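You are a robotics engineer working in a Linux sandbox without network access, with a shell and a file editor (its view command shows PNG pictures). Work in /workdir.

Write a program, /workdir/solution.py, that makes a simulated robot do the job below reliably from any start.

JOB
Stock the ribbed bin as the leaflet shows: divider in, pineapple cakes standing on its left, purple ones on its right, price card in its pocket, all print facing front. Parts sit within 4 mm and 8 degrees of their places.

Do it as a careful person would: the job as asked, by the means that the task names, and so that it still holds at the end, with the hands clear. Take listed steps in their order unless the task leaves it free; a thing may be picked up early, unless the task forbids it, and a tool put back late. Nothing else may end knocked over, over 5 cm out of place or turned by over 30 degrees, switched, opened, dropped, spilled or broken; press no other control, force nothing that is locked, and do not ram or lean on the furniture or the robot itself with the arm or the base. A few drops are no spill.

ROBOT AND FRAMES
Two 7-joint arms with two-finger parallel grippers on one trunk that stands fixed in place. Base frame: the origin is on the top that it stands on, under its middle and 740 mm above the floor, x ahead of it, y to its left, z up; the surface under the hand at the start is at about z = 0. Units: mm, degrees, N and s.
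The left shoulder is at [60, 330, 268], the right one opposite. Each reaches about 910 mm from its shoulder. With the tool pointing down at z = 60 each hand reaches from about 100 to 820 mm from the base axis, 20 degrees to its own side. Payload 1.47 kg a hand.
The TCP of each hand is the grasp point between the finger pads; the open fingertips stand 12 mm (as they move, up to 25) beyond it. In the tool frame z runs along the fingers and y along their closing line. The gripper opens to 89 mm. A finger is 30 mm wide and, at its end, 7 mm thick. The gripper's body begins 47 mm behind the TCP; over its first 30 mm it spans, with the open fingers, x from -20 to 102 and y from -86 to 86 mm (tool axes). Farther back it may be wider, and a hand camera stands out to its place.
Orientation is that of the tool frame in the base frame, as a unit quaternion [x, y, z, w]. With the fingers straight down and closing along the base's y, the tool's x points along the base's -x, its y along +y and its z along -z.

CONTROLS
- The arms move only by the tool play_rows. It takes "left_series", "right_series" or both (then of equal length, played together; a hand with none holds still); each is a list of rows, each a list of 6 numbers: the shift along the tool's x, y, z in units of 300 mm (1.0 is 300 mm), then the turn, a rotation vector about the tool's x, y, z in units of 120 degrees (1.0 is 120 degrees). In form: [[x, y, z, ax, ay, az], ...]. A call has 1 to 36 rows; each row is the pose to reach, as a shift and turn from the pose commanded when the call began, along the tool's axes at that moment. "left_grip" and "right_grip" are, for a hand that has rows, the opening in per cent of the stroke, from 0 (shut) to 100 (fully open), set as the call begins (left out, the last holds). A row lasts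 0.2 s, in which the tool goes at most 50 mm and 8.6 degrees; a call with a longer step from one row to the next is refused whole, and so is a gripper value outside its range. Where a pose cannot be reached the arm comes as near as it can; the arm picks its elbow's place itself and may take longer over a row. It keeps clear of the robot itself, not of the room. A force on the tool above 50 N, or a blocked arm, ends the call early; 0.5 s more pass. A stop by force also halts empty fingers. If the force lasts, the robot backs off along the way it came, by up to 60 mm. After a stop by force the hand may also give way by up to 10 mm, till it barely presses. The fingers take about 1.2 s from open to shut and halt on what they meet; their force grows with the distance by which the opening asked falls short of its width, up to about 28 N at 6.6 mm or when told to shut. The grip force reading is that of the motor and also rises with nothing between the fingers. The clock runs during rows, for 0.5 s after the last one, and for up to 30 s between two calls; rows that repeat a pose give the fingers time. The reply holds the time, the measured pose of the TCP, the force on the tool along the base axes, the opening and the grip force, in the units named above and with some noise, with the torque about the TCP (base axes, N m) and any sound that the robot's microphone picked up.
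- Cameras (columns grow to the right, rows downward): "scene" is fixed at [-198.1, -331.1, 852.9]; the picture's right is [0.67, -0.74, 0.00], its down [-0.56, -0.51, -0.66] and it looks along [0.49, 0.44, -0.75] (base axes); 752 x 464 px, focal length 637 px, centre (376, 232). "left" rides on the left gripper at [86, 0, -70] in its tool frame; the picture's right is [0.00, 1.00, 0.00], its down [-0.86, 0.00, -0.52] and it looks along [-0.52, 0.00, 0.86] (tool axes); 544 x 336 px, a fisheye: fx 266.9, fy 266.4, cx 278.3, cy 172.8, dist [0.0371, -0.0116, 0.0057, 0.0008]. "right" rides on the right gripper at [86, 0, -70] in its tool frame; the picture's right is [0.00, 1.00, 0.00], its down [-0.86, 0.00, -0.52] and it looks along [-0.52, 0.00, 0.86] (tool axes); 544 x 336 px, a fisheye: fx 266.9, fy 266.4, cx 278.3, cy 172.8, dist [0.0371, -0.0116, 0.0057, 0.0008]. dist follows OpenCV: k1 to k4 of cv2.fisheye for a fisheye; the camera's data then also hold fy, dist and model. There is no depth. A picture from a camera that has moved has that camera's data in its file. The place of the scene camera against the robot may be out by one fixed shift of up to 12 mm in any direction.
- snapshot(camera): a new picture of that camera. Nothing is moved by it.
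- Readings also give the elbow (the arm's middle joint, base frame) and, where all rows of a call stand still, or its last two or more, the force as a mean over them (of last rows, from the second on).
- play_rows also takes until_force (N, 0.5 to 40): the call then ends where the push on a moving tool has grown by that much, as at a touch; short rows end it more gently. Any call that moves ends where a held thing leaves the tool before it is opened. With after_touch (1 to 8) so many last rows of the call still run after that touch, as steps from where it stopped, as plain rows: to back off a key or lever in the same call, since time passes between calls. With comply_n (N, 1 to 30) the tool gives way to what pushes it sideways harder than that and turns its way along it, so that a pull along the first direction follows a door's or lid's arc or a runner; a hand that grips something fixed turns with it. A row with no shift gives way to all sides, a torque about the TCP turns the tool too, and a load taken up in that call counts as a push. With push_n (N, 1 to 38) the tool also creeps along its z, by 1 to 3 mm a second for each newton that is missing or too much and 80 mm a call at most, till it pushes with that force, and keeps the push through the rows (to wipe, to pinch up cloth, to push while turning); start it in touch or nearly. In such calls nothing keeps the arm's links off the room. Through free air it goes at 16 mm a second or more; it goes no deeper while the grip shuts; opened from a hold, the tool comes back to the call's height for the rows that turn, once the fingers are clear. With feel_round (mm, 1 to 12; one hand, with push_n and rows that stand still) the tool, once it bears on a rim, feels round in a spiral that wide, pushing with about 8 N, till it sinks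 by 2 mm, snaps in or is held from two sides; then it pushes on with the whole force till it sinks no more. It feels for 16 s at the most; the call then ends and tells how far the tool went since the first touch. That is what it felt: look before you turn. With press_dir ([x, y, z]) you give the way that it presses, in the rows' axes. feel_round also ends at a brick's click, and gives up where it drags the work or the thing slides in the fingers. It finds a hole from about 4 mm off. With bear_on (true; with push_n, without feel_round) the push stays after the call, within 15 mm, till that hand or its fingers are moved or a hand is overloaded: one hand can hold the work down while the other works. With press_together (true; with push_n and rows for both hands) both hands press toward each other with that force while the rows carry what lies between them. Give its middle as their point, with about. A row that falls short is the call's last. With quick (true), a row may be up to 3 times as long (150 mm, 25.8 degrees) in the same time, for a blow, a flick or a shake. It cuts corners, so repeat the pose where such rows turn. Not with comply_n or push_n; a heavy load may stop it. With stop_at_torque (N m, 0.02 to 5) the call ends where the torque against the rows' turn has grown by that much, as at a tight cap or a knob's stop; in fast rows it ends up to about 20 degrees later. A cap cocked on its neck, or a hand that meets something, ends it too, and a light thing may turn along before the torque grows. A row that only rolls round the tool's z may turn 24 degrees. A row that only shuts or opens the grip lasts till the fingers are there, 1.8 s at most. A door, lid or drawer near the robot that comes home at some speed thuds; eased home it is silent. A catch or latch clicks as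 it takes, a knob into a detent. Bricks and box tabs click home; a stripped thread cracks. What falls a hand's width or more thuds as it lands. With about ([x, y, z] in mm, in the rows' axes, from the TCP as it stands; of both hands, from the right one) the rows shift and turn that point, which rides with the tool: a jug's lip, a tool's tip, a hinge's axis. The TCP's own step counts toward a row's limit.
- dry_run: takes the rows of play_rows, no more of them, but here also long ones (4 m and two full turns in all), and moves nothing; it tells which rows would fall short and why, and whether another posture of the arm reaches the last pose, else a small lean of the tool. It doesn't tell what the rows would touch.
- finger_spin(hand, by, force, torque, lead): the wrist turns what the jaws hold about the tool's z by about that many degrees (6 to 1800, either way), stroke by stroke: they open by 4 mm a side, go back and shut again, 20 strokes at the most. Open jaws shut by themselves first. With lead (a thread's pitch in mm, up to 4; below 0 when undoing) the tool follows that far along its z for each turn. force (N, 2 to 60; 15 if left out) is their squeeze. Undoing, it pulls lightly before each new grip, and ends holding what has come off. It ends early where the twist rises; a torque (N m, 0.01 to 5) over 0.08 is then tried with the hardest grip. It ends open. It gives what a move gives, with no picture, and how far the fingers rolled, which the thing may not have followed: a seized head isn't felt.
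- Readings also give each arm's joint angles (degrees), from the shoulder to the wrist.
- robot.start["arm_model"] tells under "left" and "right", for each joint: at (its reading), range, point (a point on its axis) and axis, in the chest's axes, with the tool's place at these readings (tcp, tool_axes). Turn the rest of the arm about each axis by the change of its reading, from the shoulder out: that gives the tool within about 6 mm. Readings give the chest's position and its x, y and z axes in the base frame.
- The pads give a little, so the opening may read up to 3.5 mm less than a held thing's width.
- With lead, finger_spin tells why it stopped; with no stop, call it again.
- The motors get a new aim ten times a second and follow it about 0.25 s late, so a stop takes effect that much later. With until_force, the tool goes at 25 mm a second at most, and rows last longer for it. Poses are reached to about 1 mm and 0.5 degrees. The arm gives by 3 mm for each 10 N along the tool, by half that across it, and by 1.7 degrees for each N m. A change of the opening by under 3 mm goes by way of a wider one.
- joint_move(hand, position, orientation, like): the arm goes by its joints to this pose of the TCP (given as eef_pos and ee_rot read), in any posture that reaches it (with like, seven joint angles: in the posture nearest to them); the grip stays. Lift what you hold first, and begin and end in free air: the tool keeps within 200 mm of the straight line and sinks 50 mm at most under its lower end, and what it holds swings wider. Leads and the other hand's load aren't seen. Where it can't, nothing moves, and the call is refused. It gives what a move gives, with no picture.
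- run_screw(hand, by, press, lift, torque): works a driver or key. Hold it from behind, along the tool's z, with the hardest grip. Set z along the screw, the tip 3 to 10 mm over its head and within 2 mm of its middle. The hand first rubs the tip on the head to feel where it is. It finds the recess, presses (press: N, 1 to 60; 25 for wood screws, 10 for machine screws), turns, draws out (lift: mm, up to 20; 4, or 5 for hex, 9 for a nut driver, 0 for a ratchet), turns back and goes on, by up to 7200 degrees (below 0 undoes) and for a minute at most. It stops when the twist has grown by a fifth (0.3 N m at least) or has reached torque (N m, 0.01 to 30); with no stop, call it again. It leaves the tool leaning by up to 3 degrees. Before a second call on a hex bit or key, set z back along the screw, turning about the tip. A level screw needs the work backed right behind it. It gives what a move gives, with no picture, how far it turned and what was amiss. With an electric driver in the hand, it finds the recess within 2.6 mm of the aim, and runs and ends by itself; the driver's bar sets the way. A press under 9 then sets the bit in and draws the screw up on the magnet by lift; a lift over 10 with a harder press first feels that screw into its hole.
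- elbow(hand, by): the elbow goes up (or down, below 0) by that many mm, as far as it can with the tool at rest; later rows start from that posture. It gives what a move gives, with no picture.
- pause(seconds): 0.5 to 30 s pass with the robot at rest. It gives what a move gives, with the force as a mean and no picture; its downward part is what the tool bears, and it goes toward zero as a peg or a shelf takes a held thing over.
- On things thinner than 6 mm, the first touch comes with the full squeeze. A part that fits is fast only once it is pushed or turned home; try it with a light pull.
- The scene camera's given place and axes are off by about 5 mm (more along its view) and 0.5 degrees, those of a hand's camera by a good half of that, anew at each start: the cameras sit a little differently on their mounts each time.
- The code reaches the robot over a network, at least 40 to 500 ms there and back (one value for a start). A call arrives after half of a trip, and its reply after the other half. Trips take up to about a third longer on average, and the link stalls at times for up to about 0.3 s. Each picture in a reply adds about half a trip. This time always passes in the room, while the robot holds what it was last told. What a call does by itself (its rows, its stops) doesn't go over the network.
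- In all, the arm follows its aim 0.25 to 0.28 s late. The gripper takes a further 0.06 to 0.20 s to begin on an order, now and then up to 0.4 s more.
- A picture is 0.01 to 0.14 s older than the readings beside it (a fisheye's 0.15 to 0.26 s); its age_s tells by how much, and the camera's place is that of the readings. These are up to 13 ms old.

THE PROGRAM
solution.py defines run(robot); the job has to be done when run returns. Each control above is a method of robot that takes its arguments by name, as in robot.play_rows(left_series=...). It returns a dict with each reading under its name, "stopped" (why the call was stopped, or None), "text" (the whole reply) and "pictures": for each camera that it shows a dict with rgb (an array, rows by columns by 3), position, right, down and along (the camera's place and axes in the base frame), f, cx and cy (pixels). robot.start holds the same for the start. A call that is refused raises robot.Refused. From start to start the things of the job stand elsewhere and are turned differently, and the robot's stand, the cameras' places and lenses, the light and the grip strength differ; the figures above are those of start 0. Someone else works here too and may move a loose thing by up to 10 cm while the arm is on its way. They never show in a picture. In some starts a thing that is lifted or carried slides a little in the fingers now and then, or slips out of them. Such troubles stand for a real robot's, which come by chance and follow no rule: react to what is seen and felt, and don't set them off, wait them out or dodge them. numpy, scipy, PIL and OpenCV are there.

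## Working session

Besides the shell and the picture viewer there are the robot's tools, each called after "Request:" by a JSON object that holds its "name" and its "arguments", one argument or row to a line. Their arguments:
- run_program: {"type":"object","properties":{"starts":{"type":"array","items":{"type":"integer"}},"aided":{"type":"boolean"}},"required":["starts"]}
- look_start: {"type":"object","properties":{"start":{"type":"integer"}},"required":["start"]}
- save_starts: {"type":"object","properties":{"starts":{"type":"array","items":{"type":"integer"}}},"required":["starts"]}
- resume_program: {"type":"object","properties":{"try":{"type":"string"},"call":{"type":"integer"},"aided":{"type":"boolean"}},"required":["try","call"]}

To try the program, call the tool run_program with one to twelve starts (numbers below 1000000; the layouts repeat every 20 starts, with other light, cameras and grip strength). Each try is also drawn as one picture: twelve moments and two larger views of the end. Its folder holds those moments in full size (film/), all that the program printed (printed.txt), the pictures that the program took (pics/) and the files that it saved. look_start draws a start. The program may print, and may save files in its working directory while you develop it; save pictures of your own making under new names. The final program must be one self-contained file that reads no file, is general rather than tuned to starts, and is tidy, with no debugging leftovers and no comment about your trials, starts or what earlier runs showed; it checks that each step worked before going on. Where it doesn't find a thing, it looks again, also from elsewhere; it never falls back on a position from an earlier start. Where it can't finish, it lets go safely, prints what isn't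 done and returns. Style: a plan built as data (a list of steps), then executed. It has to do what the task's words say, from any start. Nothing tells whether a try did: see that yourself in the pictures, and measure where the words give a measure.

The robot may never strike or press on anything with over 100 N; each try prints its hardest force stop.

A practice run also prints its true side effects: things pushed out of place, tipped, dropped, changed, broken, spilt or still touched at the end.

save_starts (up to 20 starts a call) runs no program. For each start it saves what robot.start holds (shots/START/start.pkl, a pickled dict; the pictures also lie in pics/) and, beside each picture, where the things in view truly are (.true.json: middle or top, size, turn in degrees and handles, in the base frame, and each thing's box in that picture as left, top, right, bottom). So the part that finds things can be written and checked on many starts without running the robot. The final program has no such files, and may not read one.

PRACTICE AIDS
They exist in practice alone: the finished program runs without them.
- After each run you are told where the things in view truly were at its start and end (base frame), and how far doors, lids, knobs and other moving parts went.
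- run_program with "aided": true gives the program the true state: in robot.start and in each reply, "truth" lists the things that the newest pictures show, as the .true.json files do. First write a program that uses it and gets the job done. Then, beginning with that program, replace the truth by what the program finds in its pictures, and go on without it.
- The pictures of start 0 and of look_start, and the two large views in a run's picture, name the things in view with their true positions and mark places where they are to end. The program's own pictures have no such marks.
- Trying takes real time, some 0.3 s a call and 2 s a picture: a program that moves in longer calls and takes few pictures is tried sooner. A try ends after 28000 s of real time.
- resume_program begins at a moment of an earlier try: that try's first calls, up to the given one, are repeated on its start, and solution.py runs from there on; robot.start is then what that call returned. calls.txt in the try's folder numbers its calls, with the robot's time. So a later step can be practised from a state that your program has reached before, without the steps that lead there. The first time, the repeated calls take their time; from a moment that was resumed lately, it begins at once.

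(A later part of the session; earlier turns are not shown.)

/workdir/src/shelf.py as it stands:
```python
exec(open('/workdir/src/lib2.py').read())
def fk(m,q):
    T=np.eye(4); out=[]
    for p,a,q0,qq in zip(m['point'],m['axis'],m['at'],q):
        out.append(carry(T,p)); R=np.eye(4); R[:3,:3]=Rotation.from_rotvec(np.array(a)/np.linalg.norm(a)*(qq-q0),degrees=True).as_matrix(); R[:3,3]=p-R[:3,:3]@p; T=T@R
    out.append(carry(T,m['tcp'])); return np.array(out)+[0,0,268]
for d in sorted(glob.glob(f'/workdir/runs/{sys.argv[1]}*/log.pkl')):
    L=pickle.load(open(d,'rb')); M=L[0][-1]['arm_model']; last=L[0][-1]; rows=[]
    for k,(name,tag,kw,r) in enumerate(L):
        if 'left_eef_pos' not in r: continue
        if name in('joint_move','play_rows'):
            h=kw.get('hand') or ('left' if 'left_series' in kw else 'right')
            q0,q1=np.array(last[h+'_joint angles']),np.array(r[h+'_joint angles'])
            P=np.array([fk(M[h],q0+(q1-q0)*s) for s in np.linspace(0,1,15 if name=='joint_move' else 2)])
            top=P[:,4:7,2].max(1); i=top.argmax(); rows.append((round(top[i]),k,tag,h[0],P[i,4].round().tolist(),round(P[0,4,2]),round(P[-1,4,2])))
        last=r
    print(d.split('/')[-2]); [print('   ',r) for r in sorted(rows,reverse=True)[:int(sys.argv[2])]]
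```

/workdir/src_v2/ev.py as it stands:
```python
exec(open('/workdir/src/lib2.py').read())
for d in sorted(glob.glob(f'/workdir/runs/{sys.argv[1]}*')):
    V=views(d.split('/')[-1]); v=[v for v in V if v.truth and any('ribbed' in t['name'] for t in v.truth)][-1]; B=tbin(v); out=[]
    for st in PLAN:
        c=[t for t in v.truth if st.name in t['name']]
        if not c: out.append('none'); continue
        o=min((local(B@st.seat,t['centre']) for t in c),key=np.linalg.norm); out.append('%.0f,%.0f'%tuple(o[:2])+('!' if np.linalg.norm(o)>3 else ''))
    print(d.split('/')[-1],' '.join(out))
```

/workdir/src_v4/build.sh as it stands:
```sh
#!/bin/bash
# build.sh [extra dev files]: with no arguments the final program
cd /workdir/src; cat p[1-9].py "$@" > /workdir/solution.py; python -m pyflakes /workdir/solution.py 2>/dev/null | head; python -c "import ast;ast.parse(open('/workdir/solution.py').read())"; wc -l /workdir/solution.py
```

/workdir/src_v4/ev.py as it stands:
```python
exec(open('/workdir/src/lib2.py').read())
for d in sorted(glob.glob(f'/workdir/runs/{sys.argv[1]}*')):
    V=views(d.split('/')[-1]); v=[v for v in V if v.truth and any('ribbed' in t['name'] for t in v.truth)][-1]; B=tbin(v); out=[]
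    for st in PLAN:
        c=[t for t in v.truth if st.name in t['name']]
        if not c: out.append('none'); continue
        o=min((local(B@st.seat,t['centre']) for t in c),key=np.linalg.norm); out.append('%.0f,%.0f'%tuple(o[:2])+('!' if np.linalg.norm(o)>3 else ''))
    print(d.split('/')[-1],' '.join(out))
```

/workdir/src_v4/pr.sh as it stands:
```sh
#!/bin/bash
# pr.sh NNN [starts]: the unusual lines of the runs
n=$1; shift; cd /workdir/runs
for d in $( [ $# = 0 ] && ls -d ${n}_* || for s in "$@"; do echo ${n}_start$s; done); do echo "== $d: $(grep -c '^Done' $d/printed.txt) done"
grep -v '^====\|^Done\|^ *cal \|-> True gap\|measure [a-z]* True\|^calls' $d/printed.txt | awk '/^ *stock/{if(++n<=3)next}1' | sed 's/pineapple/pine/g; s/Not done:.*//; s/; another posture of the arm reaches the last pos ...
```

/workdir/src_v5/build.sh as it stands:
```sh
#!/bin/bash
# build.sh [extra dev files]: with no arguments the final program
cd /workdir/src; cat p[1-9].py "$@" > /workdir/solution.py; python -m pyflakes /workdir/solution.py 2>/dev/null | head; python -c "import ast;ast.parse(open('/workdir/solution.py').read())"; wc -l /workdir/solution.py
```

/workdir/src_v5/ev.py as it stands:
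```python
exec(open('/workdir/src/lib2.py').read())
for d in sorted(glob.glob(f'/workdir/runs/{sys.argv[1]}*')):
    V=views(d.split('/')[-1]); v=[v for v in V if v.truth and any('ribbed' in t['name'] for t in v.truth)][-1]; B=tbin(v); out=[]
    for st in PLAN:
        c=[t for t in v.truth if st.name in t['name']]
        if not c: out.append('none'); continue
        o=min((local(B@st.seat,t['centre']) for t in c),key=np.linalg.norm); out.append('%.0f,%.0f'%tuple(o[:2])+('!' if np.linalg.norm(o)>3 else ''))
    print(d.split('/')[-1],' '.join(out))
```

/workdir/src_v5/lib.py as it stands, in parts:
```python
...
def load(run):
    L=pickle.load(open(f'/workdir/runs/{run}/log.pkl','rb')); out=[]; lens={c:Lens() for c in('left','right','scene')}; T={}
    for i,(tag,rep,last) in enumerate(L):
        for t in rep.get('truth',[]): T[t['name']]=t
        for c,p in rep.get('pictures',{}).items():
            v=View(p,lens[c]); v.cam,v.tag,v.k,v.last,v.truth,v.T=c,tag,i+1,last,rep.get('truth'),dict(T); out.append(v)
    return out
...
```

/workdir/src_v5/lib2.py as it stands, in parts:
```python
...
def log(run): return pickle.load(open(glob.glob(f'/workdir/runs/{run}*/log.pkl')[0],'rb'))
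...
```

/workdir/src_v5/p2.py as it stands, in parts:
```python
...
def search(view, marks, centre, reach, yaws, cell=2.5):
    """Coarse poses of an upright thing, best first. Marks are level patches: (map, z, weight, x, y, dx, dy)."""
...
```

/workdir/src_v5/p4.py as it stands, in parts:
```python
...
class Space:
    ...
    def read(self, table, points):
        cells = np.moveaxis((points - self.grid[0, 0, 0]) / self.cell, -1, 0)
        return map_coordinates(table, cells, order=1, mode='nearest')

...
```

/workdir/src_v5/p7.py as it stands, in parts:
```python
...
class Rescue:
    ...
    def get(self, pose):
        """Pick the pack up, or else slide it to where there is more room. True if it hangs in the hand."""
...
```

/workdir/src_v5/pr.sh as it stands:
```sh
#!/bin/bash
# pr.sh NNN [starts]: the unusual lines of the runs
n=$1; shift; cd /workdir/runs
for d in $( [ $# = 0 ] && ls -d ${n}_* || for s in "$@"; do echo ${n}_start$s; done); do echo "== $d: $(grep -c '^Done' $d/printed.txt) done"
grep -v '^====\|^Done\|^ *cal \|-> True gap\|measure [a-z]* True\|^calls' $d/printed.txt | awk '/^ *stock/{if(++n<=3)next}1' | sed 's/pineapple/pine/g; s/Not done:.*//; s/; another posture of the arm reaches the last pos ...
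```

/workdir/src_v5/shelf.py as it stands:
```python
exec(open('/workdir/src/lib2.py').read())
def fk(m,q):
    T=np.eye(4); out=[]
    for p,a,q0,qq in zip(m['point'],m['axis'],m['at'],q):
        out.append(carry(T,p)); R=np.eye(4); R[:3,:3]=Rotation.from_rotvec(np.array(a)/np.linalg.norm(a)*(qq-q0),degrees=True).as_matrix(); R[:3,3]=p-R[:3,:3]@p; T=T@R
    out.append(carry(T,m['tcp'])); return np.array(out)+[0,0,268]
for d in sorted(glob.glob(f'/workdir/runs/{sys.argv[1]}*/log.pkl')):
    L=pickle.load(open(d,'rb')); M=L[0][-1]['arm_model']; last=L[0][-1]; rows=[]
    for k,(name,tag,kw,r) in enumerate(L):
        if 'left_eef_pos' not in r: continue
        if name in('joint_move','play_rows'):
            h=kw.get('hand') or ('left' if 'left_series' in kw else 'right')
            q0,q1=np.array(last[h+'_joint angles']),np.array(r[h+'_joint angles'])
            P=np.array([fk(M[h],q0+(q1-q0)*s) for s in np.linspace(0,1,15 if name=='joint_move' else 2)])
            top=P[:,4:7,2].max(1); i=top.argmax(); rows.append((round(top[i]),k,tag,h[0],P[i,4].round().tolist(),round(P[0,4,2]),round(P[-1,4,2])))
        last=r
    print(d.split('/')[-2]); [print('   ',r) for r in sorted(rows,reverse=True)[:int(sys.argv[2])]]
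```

```bash
cd /workdir/src; W=130 ./pr.sh 035 | grep -v "stock bin\|^ *$\|pick.can_reach"; python ev.py 035; python shelf.py 035 3 | grep -v start | sort -t'(' -k2 -n -r | awk '$2+0>2' | head -4
```

```text
== 035_start710: 12 done
== 035_start711: 12 done
== 035_start712: 12 done
== 035_start713: 12 done
== 035_start714: 12 done
 #272 place.lower.press t=423 at [130.6, 151.1, 93.5] STOP  []
== 035_start715: 12 done
 #233 place.bring.rise.move t=384 at [379.0, 425.5, 168.2] STOP stopped in row 7 (left hand): the held thing left the tool; the co
 The purple slipped out of the fingers.
 sight 4 views [374, 423, 45] n[-1.0, 0.01, 0.05] top[0.05, -0.01, 1.0] score 1001
 slotted in brown tray
 stock brown tray [334.7, 460.5, 0.0, 179.8]: pu'(-44,35.0|0.7)
== 035_start716: 12 done
== 035_start717: 12 done
== 035_start718: 12 done
== 035_start719: 12 done
035_start710 0,-1 2,-1 1,-1 2,0 2,1 0,2 2,-1 1,-1 2,0 2,1 0,1 0,-1
035_start711 1,-1 3,1 2,-1 1,0 2,2 0,1 1,-1 1,-1 1,-1 2,1 1,1 1,0
035_start712 1,0 1,-0 1,-2 1,2 1,1 0,0 1,1 1,0 2,0 2,-0 1,0 -0,1
035_start713 -0,-0 0,-1 0,1 1,-1 0,1 -1,-1 2,-0 2,-1 2,0 2,1 2,0 0,-2
035_start714 -1,-1 1,-1 -0,1 1,-2 1,-1 -1,-1 2,0 1,0 1,1 1,1 0,-2 -1,-0
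035_start715 -0,0 1,1 0,0 2,-1 1,1 -0,-0 1,0 1,-0 1,-0 1,-0 -0,0 0,-1
035_start716 0,1 1,-1 1,1 1,0 1,0 1,-1 3,0 2,2 2,1 2,-0 2,-1 0,-0
035_start717 -0,0 1,-0 2,1 1,0 2,0 -0,1 1,-1 1,1 -1,1 2,-2 1,-1 0,-0
035_start718 -1,-1 1,2 1,1 1,-2 1,-2 1,-1 3,-1 2,-0 2,-0 2,-1 2,-2 1,-2
035_start719 0,0 1,2 1,2 1,0 1,-1 -0,-1 2,1 2,0 1,-1 2,-1 0,1 1,-1
    (555, 4, 'use.travel', 'l', [308.0, 419.0, 555.0], 537, 517)
    (553, 5, 'look_from.travel', 'r', [283.0, -94.0, 553.0], 537, 491)
    (552, 5, 'look_from.travel', 'r', [284.0, -97.0, 552.0], 536, 491)
    (551, 5, 'look_from.travel', 'r', [294.0, -87.0, 551.0], 537, 491)
```

```bash
cd /workdir/src; cat fake.py; echo ------; cat drop.py; for d in /workdir/runs/027*; do echo $d $(grep -c ^Done $d/printed.txt) $(grep ^Stopped $d/printed.txt | cut -c1-80); done
```

```text
# ================================================================ development only: stand-ins for moved holders, slides in the fingers, thin parts falling
_seen, _hover0, _place0 = set(), Job.hover, Job.place
def _rng(job, kind):
    key = (len(job.steps_left()), kind)
    if key in _seen: return None
    _seen.add(key); return np.random.default_rng([key[0], kind, int(abs(job.arm.robot.start['right_wrist_force'][0]) * 100), int(job.arm.robot.start['right_eef_pos'][0])])
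def _shift(holder, rng):
    r, a = rng.uniform(10, 100), rng.uniform(0, 360); d = frame(yaw=a)[:2, 0] * r; t = rng.uniform(-20, 20) * (rng.random() < .5)
    if rng.random() < .25: d, t = holder.pose[:2, 0] * rng.choice([-44, 44]), 0
    holder.pose = frame(*holder.pose[:2, 3] + d, 0, yaw_of(holder.pose) + t); print('    FAKE MOVE', holder.name, d.round(), round(t))
def _hover(job, part, hold):
    rng = _rng(job, 0)
    if rng and rng.random() < .2: _shift(part.holder, rng)
    return _hover0(job, part, hold)
def _place(job, part, hold, holder, seat):
    rng = _rng(job, 1); u = rng.random() if rng else 1; arm = job.arm
    if u < (.2 if part.name in CAKES else .3): _shift(holder, rng)
    elif u < (.4 if part.name in CAKES else .8):
        d = rng.choice([-1, 1]) * rng.uniform(3, 9); hold.grasp[1, 3] += d; print('    FAKE SLIDE', part.name, round(d, 1))
    elif u < 1 and part.name not in CAKES:
        arm.rise(arm.aim[2, 3] + 100); arm.move([arm.aim] * 4, gap=7); arm.grip(0); print('    DROP', part.name)
    return _place0(job, part, hold, holder, seat)
Job.hover, Job.place = _hover, _place
------


# ================================================================ development only: let packs fall on purpose
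_place, _dropped = Job.place, set()
def _dropping(job, part, hold, holder, seat):
    arm, key = job.arm, len(job.steps_left())
    rng = np.random.default_rng([key, int(abs(arm.robot.start['right_wrist_force'][0]) * 100), int(job.bin.pose[0, 3] * 10)])
    if part.name in CAKES and holder is job.bin and key not in _dropped and rng.random() < DROP_RATE:
        _dropped.add(key)
        height = CLEAR + part.kind.middle + hold.grasp[2, 3]; arm.rise(height)
        a, b = arm.aim, at_height(holder.pose @ seat @ hold.grasp, height)
        f = float(np.clip(rng.uniform(-1.2, 1.2), 0, 1))
        ya = arm.bearing(a) - arm.roll(a) - 180; yb = arm.bearing(b) - arm.roll(b) - 180
        p = frame(*(a[:3, 3] * (1 - f) + b[:3, 3] * f), f * (yb - ya)) @ frame(*-a[:3, 3]) @ a
        p = p @ twist([0, rng.choice([-1, 1]) * rng.uniform(4, 14), 0, rng.normal() * 5, rng.normal() * 3, rng.normal() * 3])
        if arm.travel(p):
            arm.move([arm.aim] * 4, gap=50); arm.grip(0); print('    DROP at f=%.2f' % f, _p(p)); return False
    return _place(job, part, hold, holder, seat)
Job.place = _dropping
DROP_RATE = 0.5
/workdir/runs/027_start624 10 Stopped: the purple does not go in. Not done: purple cake in slot 1 from the fro
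/workdir/runs/027_start628 12
/workdir/runs/027_start638 12
/workdir/runs/027_start641 13
/workdir/runs/027_start646 12
/workdir/runs/027_start649 12
```

```bash
cd /workdir/src; ./build.sh spy.py fake.py
```

```text
1704 /workdir/solution.py
```

Request:
{"name": "run_program", "arguments": {
  "starts": [624,638,641,723,731],
  "aided": true
}}

```text
start 624: the program ran to its end; ended at 946 s after 523 calls; force stops 0; side effects: none; picture: runs/036_start624/film.png
truly, at the start (base frame, mm): ribbed cake bin middle [351.0, 138.0, 53.0], turned -99.0 degrees; bin divider middle [371.0, 493.0, 52.0], turned -87.0 degrees; sleeved price card middle [374.0, -194.0, 37.0], turned 179.0 degrees; purple yam cake pack middle [288.0, 388.0, 45.0], turned -87.0 degrees; pineapple cake pack middle [332.0, 390.0, 45.0], turned -87.0 degrees; pineapple cake pack middle [376.0, 392.0, 45.0], turned 93.0 degrees; purple yam cake pack middle [420.0, 395.0, 45.0], turned -87.0 degrees; pineapple cake pack middle [464.0, 397.0, 45.0], turned -87.0 degrees; purple yam cake pack middle [287.0, -93.0, 45.0], turned 89.0 degrees; pineapple cake pack middle [331.0, -94.0, 45.0], turned -91.0 degrees; purple yam cake pack middle [375.0, -94.0, 45.0], turned -91.0 degrees; pineapple cake pack middle [419.0, -95.0, 45.0], turned -91.0 degrees; purple yam cake pack middle [463.0, -95.0, 45.0], turned -91.0 degrees; cake display leaflet middle [626.0, 140.0, 133.0], turned -90.0 degrees; blue cake tray middle [375.0, -129.0, 23.0], turned -91.0 degrees; brown cake tray middle [374.0, 427.0, 23.0], turned -87.0 degrees
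truly, at the end (base frame, mm): ribbed cake bin middle [355.0, 137.0, 53.0], turned -99.0 degrees; bin divider middle [360.0, 136.0, 48.0], turned -99.0 degrees; sleeved price card middle [226.0, 157.0, 65.0], turned -99.0 degrees; purple yam cake pack middle [313.0, 90.0, 41.0], turned -99.0 degrees; pineapple cake pack middle [329.0, 194.0, 41.0], turned -99.0 degrees; pineapple cake pack middle [417.0, 183.0, 41.0], turned -99.0 degrees; purple yam cake pack middle [268.0, 97.0, 41.0], turned -99.0 degrees; pineapple cake pack middle [372.0, 189.0, 41.0], turned -99.0 degrees; purple yam cake pack middle [356.0, 82.0, 41.0], turned -99.0 degrees; pineapple cake pack middle [286.0, 203.0, 41.0], turned -99.0 degrees; purple yam cake pack middle [443.0, 67.0, 41.0], turned -99.0 degrees; pineapple cake pack middle [460.0, 175.0, 41.0], turned -99.0 degrees; purple yam cake pack middle [399.0, 75.0, 41.0], turned -99.0 degrees; brown cake tray middle [374.0, 427.0, 23.0], turned -87.0 degrees; blue cake tray middle [375.0, -129.0, 23.0], turned -91.0 degrees
.0|3.4) pi(88,54.0|3.3) pu(44,-54.0|3.6) ca(-139,-1.5|3.7) pu(-88,-54.0|3.7) pi(44,55.8|5.5) pi(-44,52.0|5.0) pu(-44,-54.0|3.3) di(-4,0.0|0.0) pi(0,54.0|4.9)
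Done: price card in its pocket
calls 524

start 638: the program ran to its end; ended at 684 s after 386 calls; force stops 0; side effects: none; picture: runs/036_start638/film.png
truly, at the start (base frame, mm): ribbed cake bin middle [338.0, 152.0, 53.0], turned 108.0 degrees; bin divider middle [382.0, 486.0, 52.0], turned -92.0 degrees; sleeved price card middle [385.0, -195.0, 37.0], turned -180.0 degrees; purple yam cake pack middle [291.0, 389.0, 45.0], turned -92.0 degrees; pineapple cake pack middle [335.0, 387.0, 45.0], turned -92.0 degrees; pineapple cake pack middle [379.0, 386.0, 45.0], turned 88.0 degrees; purple yam cake pack middle [423.0, 384.0, 45.0], turned -92.0 degrees; pineapple cake pack middle [467.0, 382.0, 45.0], turned -92.0 degrees; purple yam cake pack middle [297.0, -95.0, 45.0], turned 90.0 degrees; pineapple cake pack middle [341.0, -95.0, 45.0], turned -90.0 degrees; purple yam cake pack middle [385.0, -95.0, 45.0], turned -90.0 degrees; pineapple cake pack middle [429.0, -95.0, 45.0], turned -90.0 degrees; purple yam cake pack middle [473.0, -95.0, 45.0], turned -90.0 degrees; brown cake tray middle [380.0, 421.0, 23.0], turned -92.0 degrees; cake display leaflet middle [626.0, 140.0, 133.0], turned -90.0 degrees; blue cake tray middle [385.0, -130.0, 23.0], turned -90.0 degrees
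truly, at the end (base frame, mm): ribbed cake bin middle [326.0, 147.0, 53.0], turned 108.0 degrees; bin divider middle [321.0, 146.0, 48.0], turned -72.0 degrees; sleeved price card middle [451.0, 187.0, 65.0], turned 108.0 degrees; purple yam cake pack middle [300.0, 196.0, 41.0], turned 108.0 degrees; pineapple cake pack middle [292.0, 78.0, 41.0], turned 108.0 degrees; pineapple cake pack middle [333.0, 93.0, 41.0], turned 108.0 degrees; purple yam cake pack middle [217.0, 168.0, 41.0], turned 108.0 degrees; pineapple cake pack middle [375.0, 106.0, 41.0], turned 108.0 degrees; purple yam cake pack middle [259.0, 182.0, 41.0], turned 108.0 degrees; pineapple cake pack middle [417.0, 119.0, 41.0], turned 108.0 degrees; purple yam cake pack middle [342.0, 208.0, 41.0], turned 108.0 degrees; pineapple cake pack middle [249.0, 65.0, 41.0], turned 108.0 degrees; purple yam cake pack middle [385.0, 223.0, 41.0], turned 108.0 degrees; brown cake tray middle [380.0, 420.0, 23.0], turned -92.0 degrees; blue cake tray middle [385.0, -129.0, 23.0], turned -90.0 degrees
54.0|2.0) pi(88,54.0|1.7) pu(-88,-54.0|1.8) pi(-44,54.0|2.6) pu(88,-54.0|3.0) pi(0,54.0|3.9) pi(44,56.0|1.8) pu(0,-54.0|2.4) di(-4,0.0|0.0) ca(-139,-0.5|1.7)
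Done: price card in its pocket
calls 387

start 641: the program ran to its end; ended at 809 s after 528 calls; force stops 0; side effects: none; picture: runs/036_start641/film.png
truly, at the start (base frame, mm): ribbed cake bin middle [356.0, 127.0, 53.0], turned -95.0 degrees; bin divider middle [382.0, 504.0, 52.0], turned -93.0 degrees; sleeved price card middle [385.0, -195.0, 37.0], turned -180.0 degrees; purple yam cake pack middle [289.0, 407.0, 45.0], turned -93.0 degrees; pineapple cake pack middle [333.0, 405.0, 45.0], turned -93.0 degrees; pineapple cake pack middle [377.0, 403.0, 45.0], turned 87.0 degrees; purple yam cake pack middle [421.0, 401.0, 45.0], turned -93.0 degrees; pineapple cake pack middle [465.0, 399.0, 45.0], turned -93.0 degrees; purple yam cake pack middle [297.0, -95.0, 45.0], turned 90.0 degrees; pineapple cake pack middle [341.0, -95.0, 45.0], turned -90.0 degrees; purple yam cake pack middle [385.0, -95.0, 45.0], turned -90.0 degrees; pineapple cake pack middle [429.0, -95.0, 45.0], turned -90.0 degrees; purple yam cake pack middle [473.0, -95.0, 45.0], turned -90.0 degrees; brown cake tray middle [379.0, 438.0, 23.0], turned -93.0 degrees; blue cake tray middle [385.0, -130.0, 23.0], turned -90.0 degrees; cake display leaflet middle [626.0, 140.0, 133.0], turned -90.0 degrees
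truly, at the end (base frame, mm): ribbed cake bin middle [361.0, 126.0, 53.0], turned -94.0 degrees; bin divider middle [366.0, 125.0, 48.0], turned -94.0 degrees; sleeved price card middle [230.0, 135.0, 65.0], turned -94.0 degrees; purple yam cake pack middle [366.0, 70.0, 41.0], turned -94.0 degrees; pineapple cake pack middle [331.0, 181.0, 41.0], turned -94.0 degrees; pineapple cake pack middle [375.0, 179.0, 41.0], turned -94.0 degrees; purple yam cake pack middle [323.0, 74.0, 41.0], turned -94.0 degrees; pineapple cake pack middle [285.0, 187.0, 41.0], turned -94.0 degrees; purple yam cake pack middle [453.0, 63.0, 41.0], turned -94.0 degrees; pineapple cake pack middle [463.0, 172.0, 41.0], turned -94.0 degrees; purple yam cake pack middle [411.0, 69.0, 41.0], turned -94.0 degrees; pineapple cake pack middle [419.0, 176.0, 41.0], turned -94.0 degrees; purple yam cake pack middle [277.0, 78.0, 41.0], turned -94.0 degrees; brown cake tray middle [379.0, 438.0, 23.0], turned -93.0 degrees; blue cake tray middle [385.0, -129.0, 23.0], turned -90.0 degrees
0|4.4) pu(-88,-54.0|4.1) pi(-88,54.0|6.1) pu(-44,-54.0|5.6) pi(0,54.0|9.0) pi(-44,54.0|6.2) pu(0,-54.0|6.6) di(-4,0.0|0.0) pu(44,-52.0|1.9) ca(-139,-0.5|3.4)
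Done: price card in its pocket
calls 529

start 723: the program ran to its end; ended at 760 s after 472 calls; force stops 0; side effects: none; picture: runs/036_start723/film.png
truly, at the start (base frame, mm): ribbed cake bin middle [317.0, 119.0, 53.0], turned -94.0 degrees; bin divider middle [335.0, 476.0, 52.0], turned -90.0 degrees; sleeved price card middle [335.0, -195.0, 37.0], turned -180.0 degrees; purple yam cake pack middle [247.0, 375.0, 45.0], turned -90.0 degrees; pineapple cake pack middle [291.0, 375.0, 45.0], turned -90.0 degrees; pineapple cake pack middle [335.0, 375.0, 45.0], turned 90.0 degrees; purple yam cake pack middle [379.0, 375.0, 45.0], turned -90.0 degrees; pineapple cake pack middle [423.0, 375.0, 45.0], turned -90.0 degrees; purple yam cake pack middle [247.0, -95.0, 45.0], turned 90.0 degrees; pineapple cake pack middle [291.0, -95.0, 45.0], turned -90.0 degrees; purple yam cake pack middle [335.0, -95.0, 45.0], turned -90.0 degrees; pineapple cake pack middle [379.0, -95.0, 45.0], turned -90.0 degrees; purple yam cake pack middle [423.0, -95.0, 45.0], turned -90.0 degrees; cake display leaflet middle [582.0, 125.0, 133.0], turned -90.0 degrees; blue cake tray middle [335.0, -130.0, 23.0], turned -90.0 degrees; brown cake tray middle [335.0, 410.0, 23.0], turned -90.0 degrees
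truly, at the end (base frame, mm): ribbed cake bin middle [331.0, 118.0, 53.0], turned -94.0 degrees; bin divider middle [335.0, 118.0, 48.0], turned -94.0 degrees; sleeved price card middle [201.0, 128.0, 65.0], turned -94.0 degrees; purple yam cake pack middle [293.0, 65.0, 41.0], turned -94.0 degrees; pineapple cake pack middle [388.0, 167.0, 41.0], turned -94.0 degrees; pineapple cake pack middle [344.0, 171.0, 41.0], turned -94.0 degrees; purple yam cake pack middle [248.0, 68.0, 41.0], turned -94.0 degrees; pineapple cake pack middle [300.0, 175.0, 41.0], turned -94.0 degrees; purple yam cake pack middle [424.0, 58.0, 41.0], turned -94.0 degrees; pineapple cake pack middle [432.0, 165.0, 41.0], turned -94.0 degrees; purple yam cake pack middle [381.0, 61.0, 41.0], turned -94.0 degrees; pineapple cake pack middle [256.0, 176.0, 41.0], turned -94.0 degrees; purple yam cake pack middle [337.0, 64.0, 41.0], turned -94.0 degrees; brown cake tray middle [335.0, 410.0, 23.0], turned -90.0 degrees; blue cake tray middle [335.0, -129.0, 23.0], turned -90.0 degrees
.0|1.9) pi(-88,54.0|3.4) pu(0,-54.0|3.1) ca(-139,-0.5|3.0) pi(-44,54.0|5.5) pu(-88,-55.5|3.0) pi(0,54.0|6.8) pi(44,54.0|4.0) pu(-44,-54.0|2.6) di(-4,0.0|0.0)
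Done: price card in its pocket
calls 473

start 731: the program ran to its end; ended at 11 s after 6 calls; force stops 0; side effects: none; picture: runs/036_start731/film.png
truly, at the start (base frame, mm): ribbed cake bin middle [230.0, 38.0, 53.0], turned -76.0 degrees; bin divider middle [285.0, 376.0, 52.0], turned -90.0 degrees; sleeved price card middle [285.0, -295.0, 37.0], turned -180.0 degrees; purple yam cake pack middle [197.0, 275.0, 45.0], turned -90.0 degrees; pineapple cake pack middle [241.0, 275.0, 45.0], turned -90.0 degrees; pineapple cake pack middle [285.0, 275.0, 45.0], turned 90.0 degrees; purple yam cake pack middle [329.0, 275.0, 45.0], turned -90.0 degrees; pineapple cake pack middle [373.0, 275.0, 45.0], turned -90.0 degrees; purple yam cake pack middle [197.0, -195.0, 45.0], turned 90.0 degrees; pineapple cake pack middle [241.0, -195.0, 45.0], turned -90.0 degrees; purple yam cake pack middle [285.0, -195.0, 45.0], turned -90.0 degrees; pineapple cake pack middle [329.0, -195.0, 45.0], turned -90.0 degrees; purple yam cake pack middle [373.0, -195.0, 45.0], turned -90.0 degrees; cake display leaflet middle [526.0, 40.0, 133.0], turned -90.0 degrees; blue cake tray middle [285.0, -230.0, 23.0], turned -90.0 degrees; brown cake tray middle [285.0, 310.0, 23.0], turned -90.0 degrees
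truly, at the end (base frame, mm): ribbed cake bin middle [230.0, 38.0, 53.0], turned -76.0 degrees; bin divider middle [285.0, 376.0, 52.0], turned -90.0 degrees; sleeved price card middle [285.0, -295.0, 37.0], turned -180.0 degrees; purple yam cake pack middle [197.0, 275.0, 45.0], turned -90.0 degrees; pineapple cake pack middle [241.0, 275.0, 45.0], turned -90.0 degrees; pineapple cake pack middle [285.0, 275.0, 45.0], turned 90.0 degrees; purple yam cake pack middle [329.0, 275.0, 45.0], turned -90.0 degrees; pineapple cake pack middle [373.0, 275.0, 45.0], turned -90.0 degrees; purple yam cake pack middle [197.0, -195.0, 45.0], turned 90.0 degrees; pineapple cake pack middle [241.0, -195.0, 45.0], turned -90.0 degrees; purple yam cake pack middle [285.0, -195.0, 45.0], turned -90.0 degrees; pineapple cake pack middle [329.0, -195.0, 45.0], turned -90.0 degrees; purple yam cake pack middle [373.0, -195.0, 45.0], turned -90.0 degrees; cake display leaflet middle [526.0, 40.0, 133.0], turned -90.0 degrees; blue cake tray middle [285.0, -230.0, 23.0], turned -90.0 degrees; brown cake tray middle [285.0, 310.0, 23.0], turned -90.0 degrees
om the front; purple cake in slot 4 from the front; purple cake in slot 3 from the front; purple cake in slot 2 from the front; purple cake in slot 1 from the front; price card in its pocket
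calls 7
```

```bash
cd /workdir/src; cut -c1-400 /workdir/runs/036_start731/printed.txt; cat > /tmp/a.py <<'E'
exec(open('/workdir/src/lib2.py').read())
for k,(name,tag,kw,r) in enumerate(log('036_start731')):
    print(k,name,tag,{a:(b if a!='left_series' and a!='right_series' else len(b)) for a,b in kw.items()})
    print('    ',r.get('refused') or [r.get(x) for x in('left_eef_pos','left_joint angles','left_elbow','right_eef_pos','right_joint angles','stopped')], r['text'][:300] if name=='dry_run' else '')
E
python /tmp/a.py; python ev.py 036_start6; python ev.py 036_start72; grep -h LEANT /workdir/runs/036*/printed.txt
```

```text
   #4 use.travel LEANT ['the left wrist leant on something, up to 21 N']
   #4 use.travel t=8 at [351.9, 378.9, 373.0] STOP stopped (left hand): the arm was blocked (hand on something outside);  []
Stopped: the left arm cannot get out of the way. Not done: divider in its guides; pineapple cake in slot 5 from the front; pineapple cake in slot 4 from the front; pineapple cake in slot 3 from the front; pineapple cake in slot 2 from the front; pineapple cake in slot 1 from the front; purple cake in slot 5 from the front; purple cake in slot 4 from the front; purple cake in slot 3 from the front;
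calls 7
                                                                                                                                                                                                                                                                                                                                                                                                                
0 start  {}
     [[402.1, 229.9, 369.6], [119.4, -68.7, -46.1, 110.3, -49.9, 118.7, -110.9], [221.4, 535.9, 406.9], [370.5, -127.0, 300.7], [57.5, -22.6, -20.4, 125.7, -7.9, 75.8, -139.4], None] 
1 play_rows move {'right_series': 4}
     [[402.1, 229.8, 369.6], [119.4, -68.7, -46.1, 110.3, -49.9, 118.6, -110.9], [221.4, 535.9, 406.9], [369.5, -126.9, 290.1], [57.4, -22.7, -20.4, 127.5, -8.0, 74.1, -139.3], None] 
2 play_rows move {'left_series': 7}
     [[402.3, 229.3, 289.6], [115.7, -77.1, -51.6, 123.5, -55.7, 112.5, -109.2], [216.4, 564.2, 364.3], [369.5, -126.9, 290.2], [57.4, -22.7, -20.4, 127.5, -8.0, 74.1, -139.3], None] 
3 play_rows use.rise.move {'left_series': 4}
     [[402.6, 228.9, 289.7], [115.8, -77.0, -51.6, 123.4, -55.7, 112.4, -109.2], [216.7, 561.5, 364.5], [369.5, -126.9, 290.2], [57.4, -22.7, -20.4, 127.5, -8.0, 74.1, -139.3], None] 
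4 joint_move use.travel {'hand': 'left', 'position': [310.0, 560.0, 270.0], 'orientation': [0.9396926207859084, 0.3420201433256688, -5.753957801139251e-17, 2.0942693688384965e-17], 'like': [-42.61405596961119, -25.0, 0.0, 140.0, 0.0, 65.0, -2.6140559696111723]}
     [[351.9, 378.9, 373.0], [54.3, -57.4, -31.6, 128.5, -34.3, 96.7, -67.1], [-45.9, 527.9, 464.1], [369.5, -126.8, 290.2], [57.4, -22.6, -20.4, 127.5, -8.0, 74.1, -139.3], 'stopped (left hand): the arm was blocked (hand on something outside); the commanded pose is now the measured one'] 
5 play_rows withdraw.rise.move {'right_series': 4}
     [[352.0, 379.1, 373.0], [54.5, -57.5, -31.7, 128.5, -34.3, 96.7, -67.2], [-48.4, 529.2, 464.8], [369.5, -126.9, 290.2], [57.4, -22.7, -20.4, 127.5, -8.0, 74.1, -139.3], None] 
6 play_rows withdraw.rise.move {'left_series': 4}
     [[352.0, 379.1, 372.9], [54.5, -57.5, -31.7, 128.5, -34.3, 96.7, -67.2], [-48.4, 529.2, 464.8], [369.5, -126.9, 290.2], [57.4, -22.7, -20.4, 127.5, -8.0, 74.1, -139.3], None] 
036_start624 -0,-1 1,-0 2,1 0,0 1,-2 1,0 1,-1 1,-0 1,-0 1,1 -0,1 0,-0
036_start638 -1,-1 2,0 1,1 2,-0 2,0 2,1 1,0 0,0 1,-1 1,1 -0,-0 -0,1
036_start641 -1,-1 2,-1 2,-0 2,-0 2,-1 -1,2 -0,-2 1,1 0,-2 1,-1 -1,0 -1,-0
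036_start723 0,1 1,-0 1,-1 1,-0 1,1 1,-1 0,1 1,1 1,1 1,-2 0,-2 0,1
   #4 use.travel LEANT ['the left wrist leant on something, up to 21 N']
```

Request:
{"name": "save_starts", "arguments": {
  "starts": [1000,1001,1002,1003,1004,1005,1006,1007,1008,1009,1010,1011,1012,1013,1014,1015,1016,1017,1018,1019]
}}

```text
shots/1000: start.pkl, pics/000_scene.true.json, pics/000_right.true.json, pics/000_left.true.json
shots/1001: start.pkl, pics/000_scene.true.json, pics/000_right.true.json, pics/000_left.true.json
shots/1002: start.pkl, pics/000_scene.true.json, pics/000_right.true.json, pics/000_left.true.json
shots/1003: start.pkl, pics/000_scene.true.json, pics/000_right.true.json, pics/000_left.true.json
shots/1004: start.pkl, pics/000_scene.true.json, pics/000_right.true.json, pics/000_left.true.json
shots/1005: start.pkl, pics/000_scene.true.json, pics/000_right.true.json, pics/000_left.true.json
shots/1006: start.pkl, pics/000_scene.true.json, pics/000_right.true.json, pics/000_left.true.json
shots/1007: start.pkl, pics/000_scene.true.json, pics/000_right.true.json, pics/000_left.true.json
shots/1008: start.pkl, pics/000_scene.true.json, pics/000_right.true.json, pics/000_left.true.json
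shots/1009: start.pkl, pics/000_scene.true.json, pics/000_right.true.json, pics/000_left.true.json
shots/1010: start.pkl, pics/000_scene.true.json, pics/000_right.true.json, pics/000_left.true.json
shots/1011: start.pkl, pics/000_scene.true.json, pics/000_right.true.json, pics/000_left.true.json
shots/1012: start.pkl, pics/000_scene.true.json, pics/000_right.true.json, pics/000_left.true.json
shots/1013: start.pkl, pics/000_scene.true.json, pics/000_right.true.json, pics/000_left.true.json
shots/1014: start.pkl, pics/000_scene.true.json, pics/000_right.true.json, pics/000_left.true.json
shots/1015: start.pkl, pics/000_scene.true.json, pics/000_right.true.json, pics/000_left.true.json
shots/1016: start.pkl, pics/000_scene.true.json, pics/000_right.true.json, pics/000_left.true.json
shots/1017: start.pkl, pics/000_scene.true.json, pics/000_right.true.json, pics/000_left.true.json
shots/1018: start.pkl, pics/000_scene.true.json, pics/000_right.true.json, pics/000_left.true.json
shots/1019: start.pkl, pics/000_scene.true.json, pics/000_right.true.json, pics/000_left.true.json
```

Request:
{"name": "save_starts", "arguments": {
  "starts": [1020,1021,1022,1023,1024,1025,1026,1027,1028,1029,1030,1031,1032,1033,1034,1035,1036,1037,1038,1039]
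}}

```text
shots/1020: start.pkl, pics/000_scene.true.json, pics/000_right.true.json, pics/000_left.true.json
shots/1021: start.pkl, pics/000_scene.true.json, pics/000_right.true.json, pics/000_left.true.json
shots/1022: start.pkl, pics/000_scene.true.json, pics/000_right.true.json, pics/000_left.true.json
shots/1023: start.pkl, pics/000_scene.true.json, pics/000_right.true.json, pics/000_left.true.json
shots/1024: start.pkl, pics/000_scene.true.json, pics/000_right.true.json, pics/000_left.true.json
shots/1025: start.pkl, pics/000_scene.true.json, pics/000_right.true.json, pics/000_left.true.json
shots/1026: start.pkl, pics/000_scene.true.json, pics/000_right.true.json, pics/000_left.true.json
shots/1027: start.pkl, pics/000_scene.true.json, pics/000_right.true.json, pics/000_left.true.json
shots/1028: start.pkl, pics/000_scene.true.json, pics/000_right.true.json, pics/000_left.true.json
shots/1029: start.pkl, pics/000_scene.true.json, pics/000_right.true.json, pics/000_left.true.json
shots/1030: start.pkl, pics/000_scene.true.json, pics/000_right.true.json, pics/000_left.true.json
shots/1031: start.pkl, pics/000_scene.true.json, pics/000_right.true.json, pics/000_left.true.json
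shots/1032: start.pkl, pics/000_scene.true.json, pics/000_right.true.json, pics/000_left.true.json
shots/1033: start.pkl, pics/000_scene.true.json, pics/000_right.true.json, pics/000_left.true.json
shots/1034: start.pkl, pics/000_scene.true.json, pics/000_right.true.json, pics/000_left.true.json
shots/1035: start.pkl, pics/000_scene.true.json, pics/000_right.true.json, pics/000_left.true.json
shots/1036: start.pkl, pics/000_scene.true.json, pics/000_right.true.json, pics/000_left.true.json
shots/1037: start.pkl, pics/000_scene.true.json, pics/000_right.true.json, pics/000_left.true.json
shots/1038: start.pkl, pics/000_scene.true.json, pics/000_right.true.json, pics/000_left.true.json
shots/1039: start.pkl, pics/000_scene.true.json, pics/000_right.true.json, pics/000_left.true.json
```

Request:
{"name": "save_starts", "arguments": {
  "starts": [1040,1041,1042,1043,1044,1045,1046,1047,1048,1049,1050,1051,1052,1053,1054,1055,1056,1057,1058,1059]
}}

```text
shots/1040: start.pkl, pics/000_scene.true.json, pics/000_right.true.json, pics/000_left.true.json
shots/1041: start.pkl, pics/000_scene.true.json, pics/000_right.true.json, pics/000_left.true.json
shots/1042: start.pkl, pics/000_scene.true.json, pics/000_right.true.json, pics/000_left.true.json
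shots/1043: start.pkl, pics/000_scene.true.json, pics/000_right.true.json, pics/000_left.true.json
shots/1044: start.pkl, pics/000_scene.true.json, pics/000_right.true.json, pics/000_left.true.json
shots/1045: start.pkl, pics/000_scene.true.json, pics/000_right.true.json, pics/000_left.true.json
shots/1046: start.pkl, pics/000_scene.true.json, pics/000_right.true.json, pics/000_left.true.json
shots/1047: start.pkl, pics/000_scene.true.json, pics/000_right.true.json, pics/000_left.true.json
shots/1048: start.pkl, pics/000_scene.true.json, pics/000_right.true.json, pics/000_left.true.json
shots/1049: start.pkl, pics/000_scene.true.json, pics/000_right.true.json, pics/000_left.true.json
shots/1050: start.pkl, pics/000_scene.true.json, pics/000_right.true.json, pics/000_left.true.json
shots/1051: start.pkl, pics/000_scene.true.json, pics/000_right.true.json, pics/000_left.true.json
shots/1052: start.pkl, pics/000_scene.true.json, pics/000_right.true.json, pics/000_left.true.json
shots/1053: start.pkl, pics/000_scene.true.json, pics/000_right.true.json, pics/000_left.true.json
shots/1054: start.pkl, pics/000_scene.true.json, pics/000_right.true.json, pics/000_left.true.json
shots/1055: start.pkl, pics/000_scene.true.json, pics/000_right.true.json, pics/000_left.true.json
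shots/1056: start.pkl, pics/000_scene.true.json, pics/000_right.true.json, pics/000_left.true.json
shots/1057: start.pkl, pics/000_scene.true.json, pics/000_right.true.json, pics/000_left.true.json
shots/1058: start.pkl, pics/000_scene.true.json, pics/000_right.true.json, pics/000_left.true.json
shots/1059: start.pkl, pics/000_scene.true.json, pics/000_right.true.json, pics/000_left.true.json
```

```bash
cd /workdir/src; cat > /tmp/a.py <<'E'
import pickle,glob,numpy as np,re,os
S={}
for f in glob.glob('/workdir/shots/*/start.pkl'): S[int(f.split('/')[-2])]=pickle.load(open(f,'rb'))
for f in glob.glob('/workdir/runs/*/log.pkl'):
    n=int(re.search(r'start(\d+)',f)[1])
    if n not in S:
        try: r=pickle.load(open(f,'rb'))[0][-1]
        except Exception: continue
        if isinstance(r,dict) and r.get('time')==0: S[n]=r
S={n:{k:v for k,v in r.items() if k!='pictures'} for n,r in S.items()}
pickle.dump(S,open('/workdir/dev/starts.pkl','wb')); print(len(S))
for h in('left','right'):
    Q=np.array([r[h+'_joint angles'] for r in S.values()]); P=np.array([r[h+'_eef_pos'] for r in S.values()])
    print(h,'tcp',P.min(0),P.max(0),{tuple(np.abs(r[h+'_ee_rot'])) for r in S.values()})
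    for n,r in sorted(S.items(),key=lambda e:(e[0]%20,e[0])):
        q=r[h+'_joint angles']
        if abs(q[2])>35 or abs(q[4])>25 or r[h+'_elbow'][2]<480: print('  ',n,n%20,np.round(r[h+'_eef_pos']).astype(int).tolist(),np.round(q).astype(int).tolist(),round(r[h+'_elbow'][2]))
E
python /tmp/a.py
```

```text
149
left tcp [ 73.1 132.8 260.6] [553.3 730.5 369.9] {(np.float64(0.0), np.float64(1.0), np.float64(0.001), np.float64(0.0)), (np.float64(0.0), np.float64(1.0), np.float64(0.001), np.float64(0.001)), (np.float64(0.001), np.float64(1.0), np.float64(0.0), np.float64(0.0)), (np.float64(0.0), np.float64(1.0), np.float64(0.0), np.float64(0.0)), (np.float64(0.001), np.float64(1.0), np.float64(0.0), np.float64(0.001)), (np.float64(0.0), np.float64(1.0), np.float64(0.0), np.float64(0.001)), (np.float64(0.001), np.float64(1.0), np.float64(0.001), np.float64(0.0))}
   600 0 [390, 365, 294] [56, -45, -44, 131, -30, 85, -156] 504
   1000 0 [481, 354, 285] [-92, 49, 114, 116, -44, 90, -147] 476
   1020 0 [266, 287, 364] [56, -58, -21, 133, -18, 102, -140] 466
   1001 1 [402, 326, 344] [77, -51, -47, 120, -35, 98, -143] 482
   603 3 [382, 364, 333] [56, -46, -41, 126, -28, 92, -156] 501
   1043 3 [354, 298, 358] [80, -57, -40, 124, -33, 104, -133] 464
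   704 4 [436, 368, 290] [-54, -27, 40, 126, 17, 76, 159] 550
   5 5 [400, 354, 283] [-56, -37, 40, 132, 24, 79, 153] 524
   405 5 [455, 451, 261] [-66, -17, 44, 124, 13, 69, 152] 559
   1005 5 [397, 357, 332] [63, -46, -45, 124, -31, 92, -153] 497
   1026 6 [411, 341, 284] [74, -52, -53, 129, -39, 90, -144] 473
   1046 6 [388, 364, 280] [55, -46, -45, 134, -30, 83, -156] 499
   7 7 [553, 359, 263] [102, -36, -87, 105, -36, 80, -157] 507
   607 7 [381, 262, 352] [82, -49, -43, 121, -32, 97, -134] 490
   1007 7 [392, 246, 361] [77, -40, -42, 118, -25, 93, -139] 517
   1027 7 [410, 347, 340] [73, -49, -48, 120, -34, 96, -148] 488
   1047 7 [391, 247, 277] [80, -46, -48, 132, -33, 84, -134] 500
   510 10 [368, 280, 354] [71, -47, -38, 124, -27, 96, -140] 498
   1010 10 [411, 368, 367] [-72, 79, 139, 110, -56, 130, -125] 364
   11 11 [404, 225, 307] [82, -40, -48, 125, -29, 85, -135] 519
   411 11 [403, 228, 328] [77, -37, -44, 122, -25, 87, -139] 527
   651 11 [388, 251, 303] [69, -40, -41, 129, -25, 84, -141] 518
   711 11 [427, 321, 292] [69, -40, -51, 126, -30, 83, -150] 512
   731 11 [402, 230, 370] [119, -69, -46, 110, -50, 119, -111] 407
   412 12 [488, 449, 284] [-68, -10, 49, 115, 8, 72, 158] 559
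   512 12 [411, 340, 305] [61, -40, -46, 126, -28, 85, -154] 513
   712 12 [431, 336, 359] [-62, -32, 44, 115, 22, 90, 157] 540
   1012 12 [373, 274, 304] [66, -45, -39, 132, -26, 86, -142] 506
   1032 12 [445, 415, 324] [-60, -22, 39, 118, 14, 80, 155] 555
   1052 12 [386, 255, 293] [80, -48, -47, 131, -33, 88, -134] 487
   653 13 [424, 185, 286] [73, -24, -44, 124, -17, 75, -143] 550
   515 15 [423, 481, 318] [-69, -22, 38, 119, 14, 79, 145] 556
   16 16 [410, 342, 317] [-59, -37, 42, 125, 24, 85, 154] 527
   716 16 [514, 417, 265] [-96, -17, 78, 113, 18, 71, 155] 552
   1056 16 [364, 287, 363] [81, -54, -40, 122, -32, 102, -134] 473
   517 17 [429, 476, 293] [-67, -21, 39, 122, 14, 75, 146] 555
   1057 17 [453, 482, 319] [-77, -18, 48, 114, 14, 79, 147] 557
   518 18 [353, 300, 346] [66, -50, -36, 127, -27, 96, -142] 488
   638 18 [434, 456, 281] [-66, -22, 41, 124, 15, 73, 148] 556
   658 18 [340, 314, 362] [63, -51, -33, 126, -26, 99, -144] 486
   1058 18 [422, 482, 263] [-74, -24, 45, 127, 17, 71, 142] 549
   19 19 [439, 246, 304] [71, -28, -47, 122, -21, 79, -149] 541
   719 19 [434, 161, 283] [71, -18, -41, 121, -12, 73, -145] 557
right tcp [ 318.9 -281.6  239.9] [570.   82.  368.8] {(np.float64(0.0), np.float64(1.0), np.float64(0.001), np.float64(0.0)), (np.float64(0.001), np.float64(1.0), np.float64(0.0), np.float64(0.0)), (np.float64(0.0), np.float64(1.0), np.float64(0.0), np.float64(0.0)), (np.float64(0.0), np.float64(1.0), np.float64(0.001), np.float64(0.002)), (np.float64(0.0), np.float64(1.0), np.float64(0.0), np.float64(0.001)), (np.float64(0.0), np.float64(1.0), np.float64(0.0), np.float64(0.002)), (np.float64(0.001), np.float64(1.0), np.float64(0.001), np.float64(0.001))}
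   700 0 [463, -14, 369] [155, -37, -86, 82, -38, 99, -116] 506
   2 2 [409, -216, 264] [78, -35, -49, 131, -27, 76, -138] 528
   302 2 [406, -224, 289] [78, -37, -47, 128, -27, 81, -138] 522
   402 2 [437, -151, 276] [83, -20, -51, 121, -16, 72, -141] 556
   702 2 [439, -148, 288] [83, -19, -50, 119, -15, 74, -142] 554
   1042 2 [433, -164, 297] [83, -23, -50, 119, -18, 77, -140] 551
   11 11 [440, -143, 281] [84, -18, -52, 119, -15, 73, -141] 556
   513 13 [410, -215, 286] [78, -35, -48, 127, -26, 79, -138] 526
   653 13 [424, -186, 268] [81, -28, -50, 126, -22, 74, -139] 542
   1053 13 [471, -282, 260] [74, -25, -58, 123, -22, 72, -154] 545
   514 14 [462, 33, 359] [-12, 42, 90, 76, -43, 101, -112] 487
   1055 15 [459, 57, 261] [6, 21, 46, 91, -16, 74, -126] 528
   19 19 [439, -146, 275] [83, -18, -51, 120, -15, 72, -142] 557
   1039 19 [437, -152, 283] [83, -20, -51, 120, -16, 74, -141] 552
```

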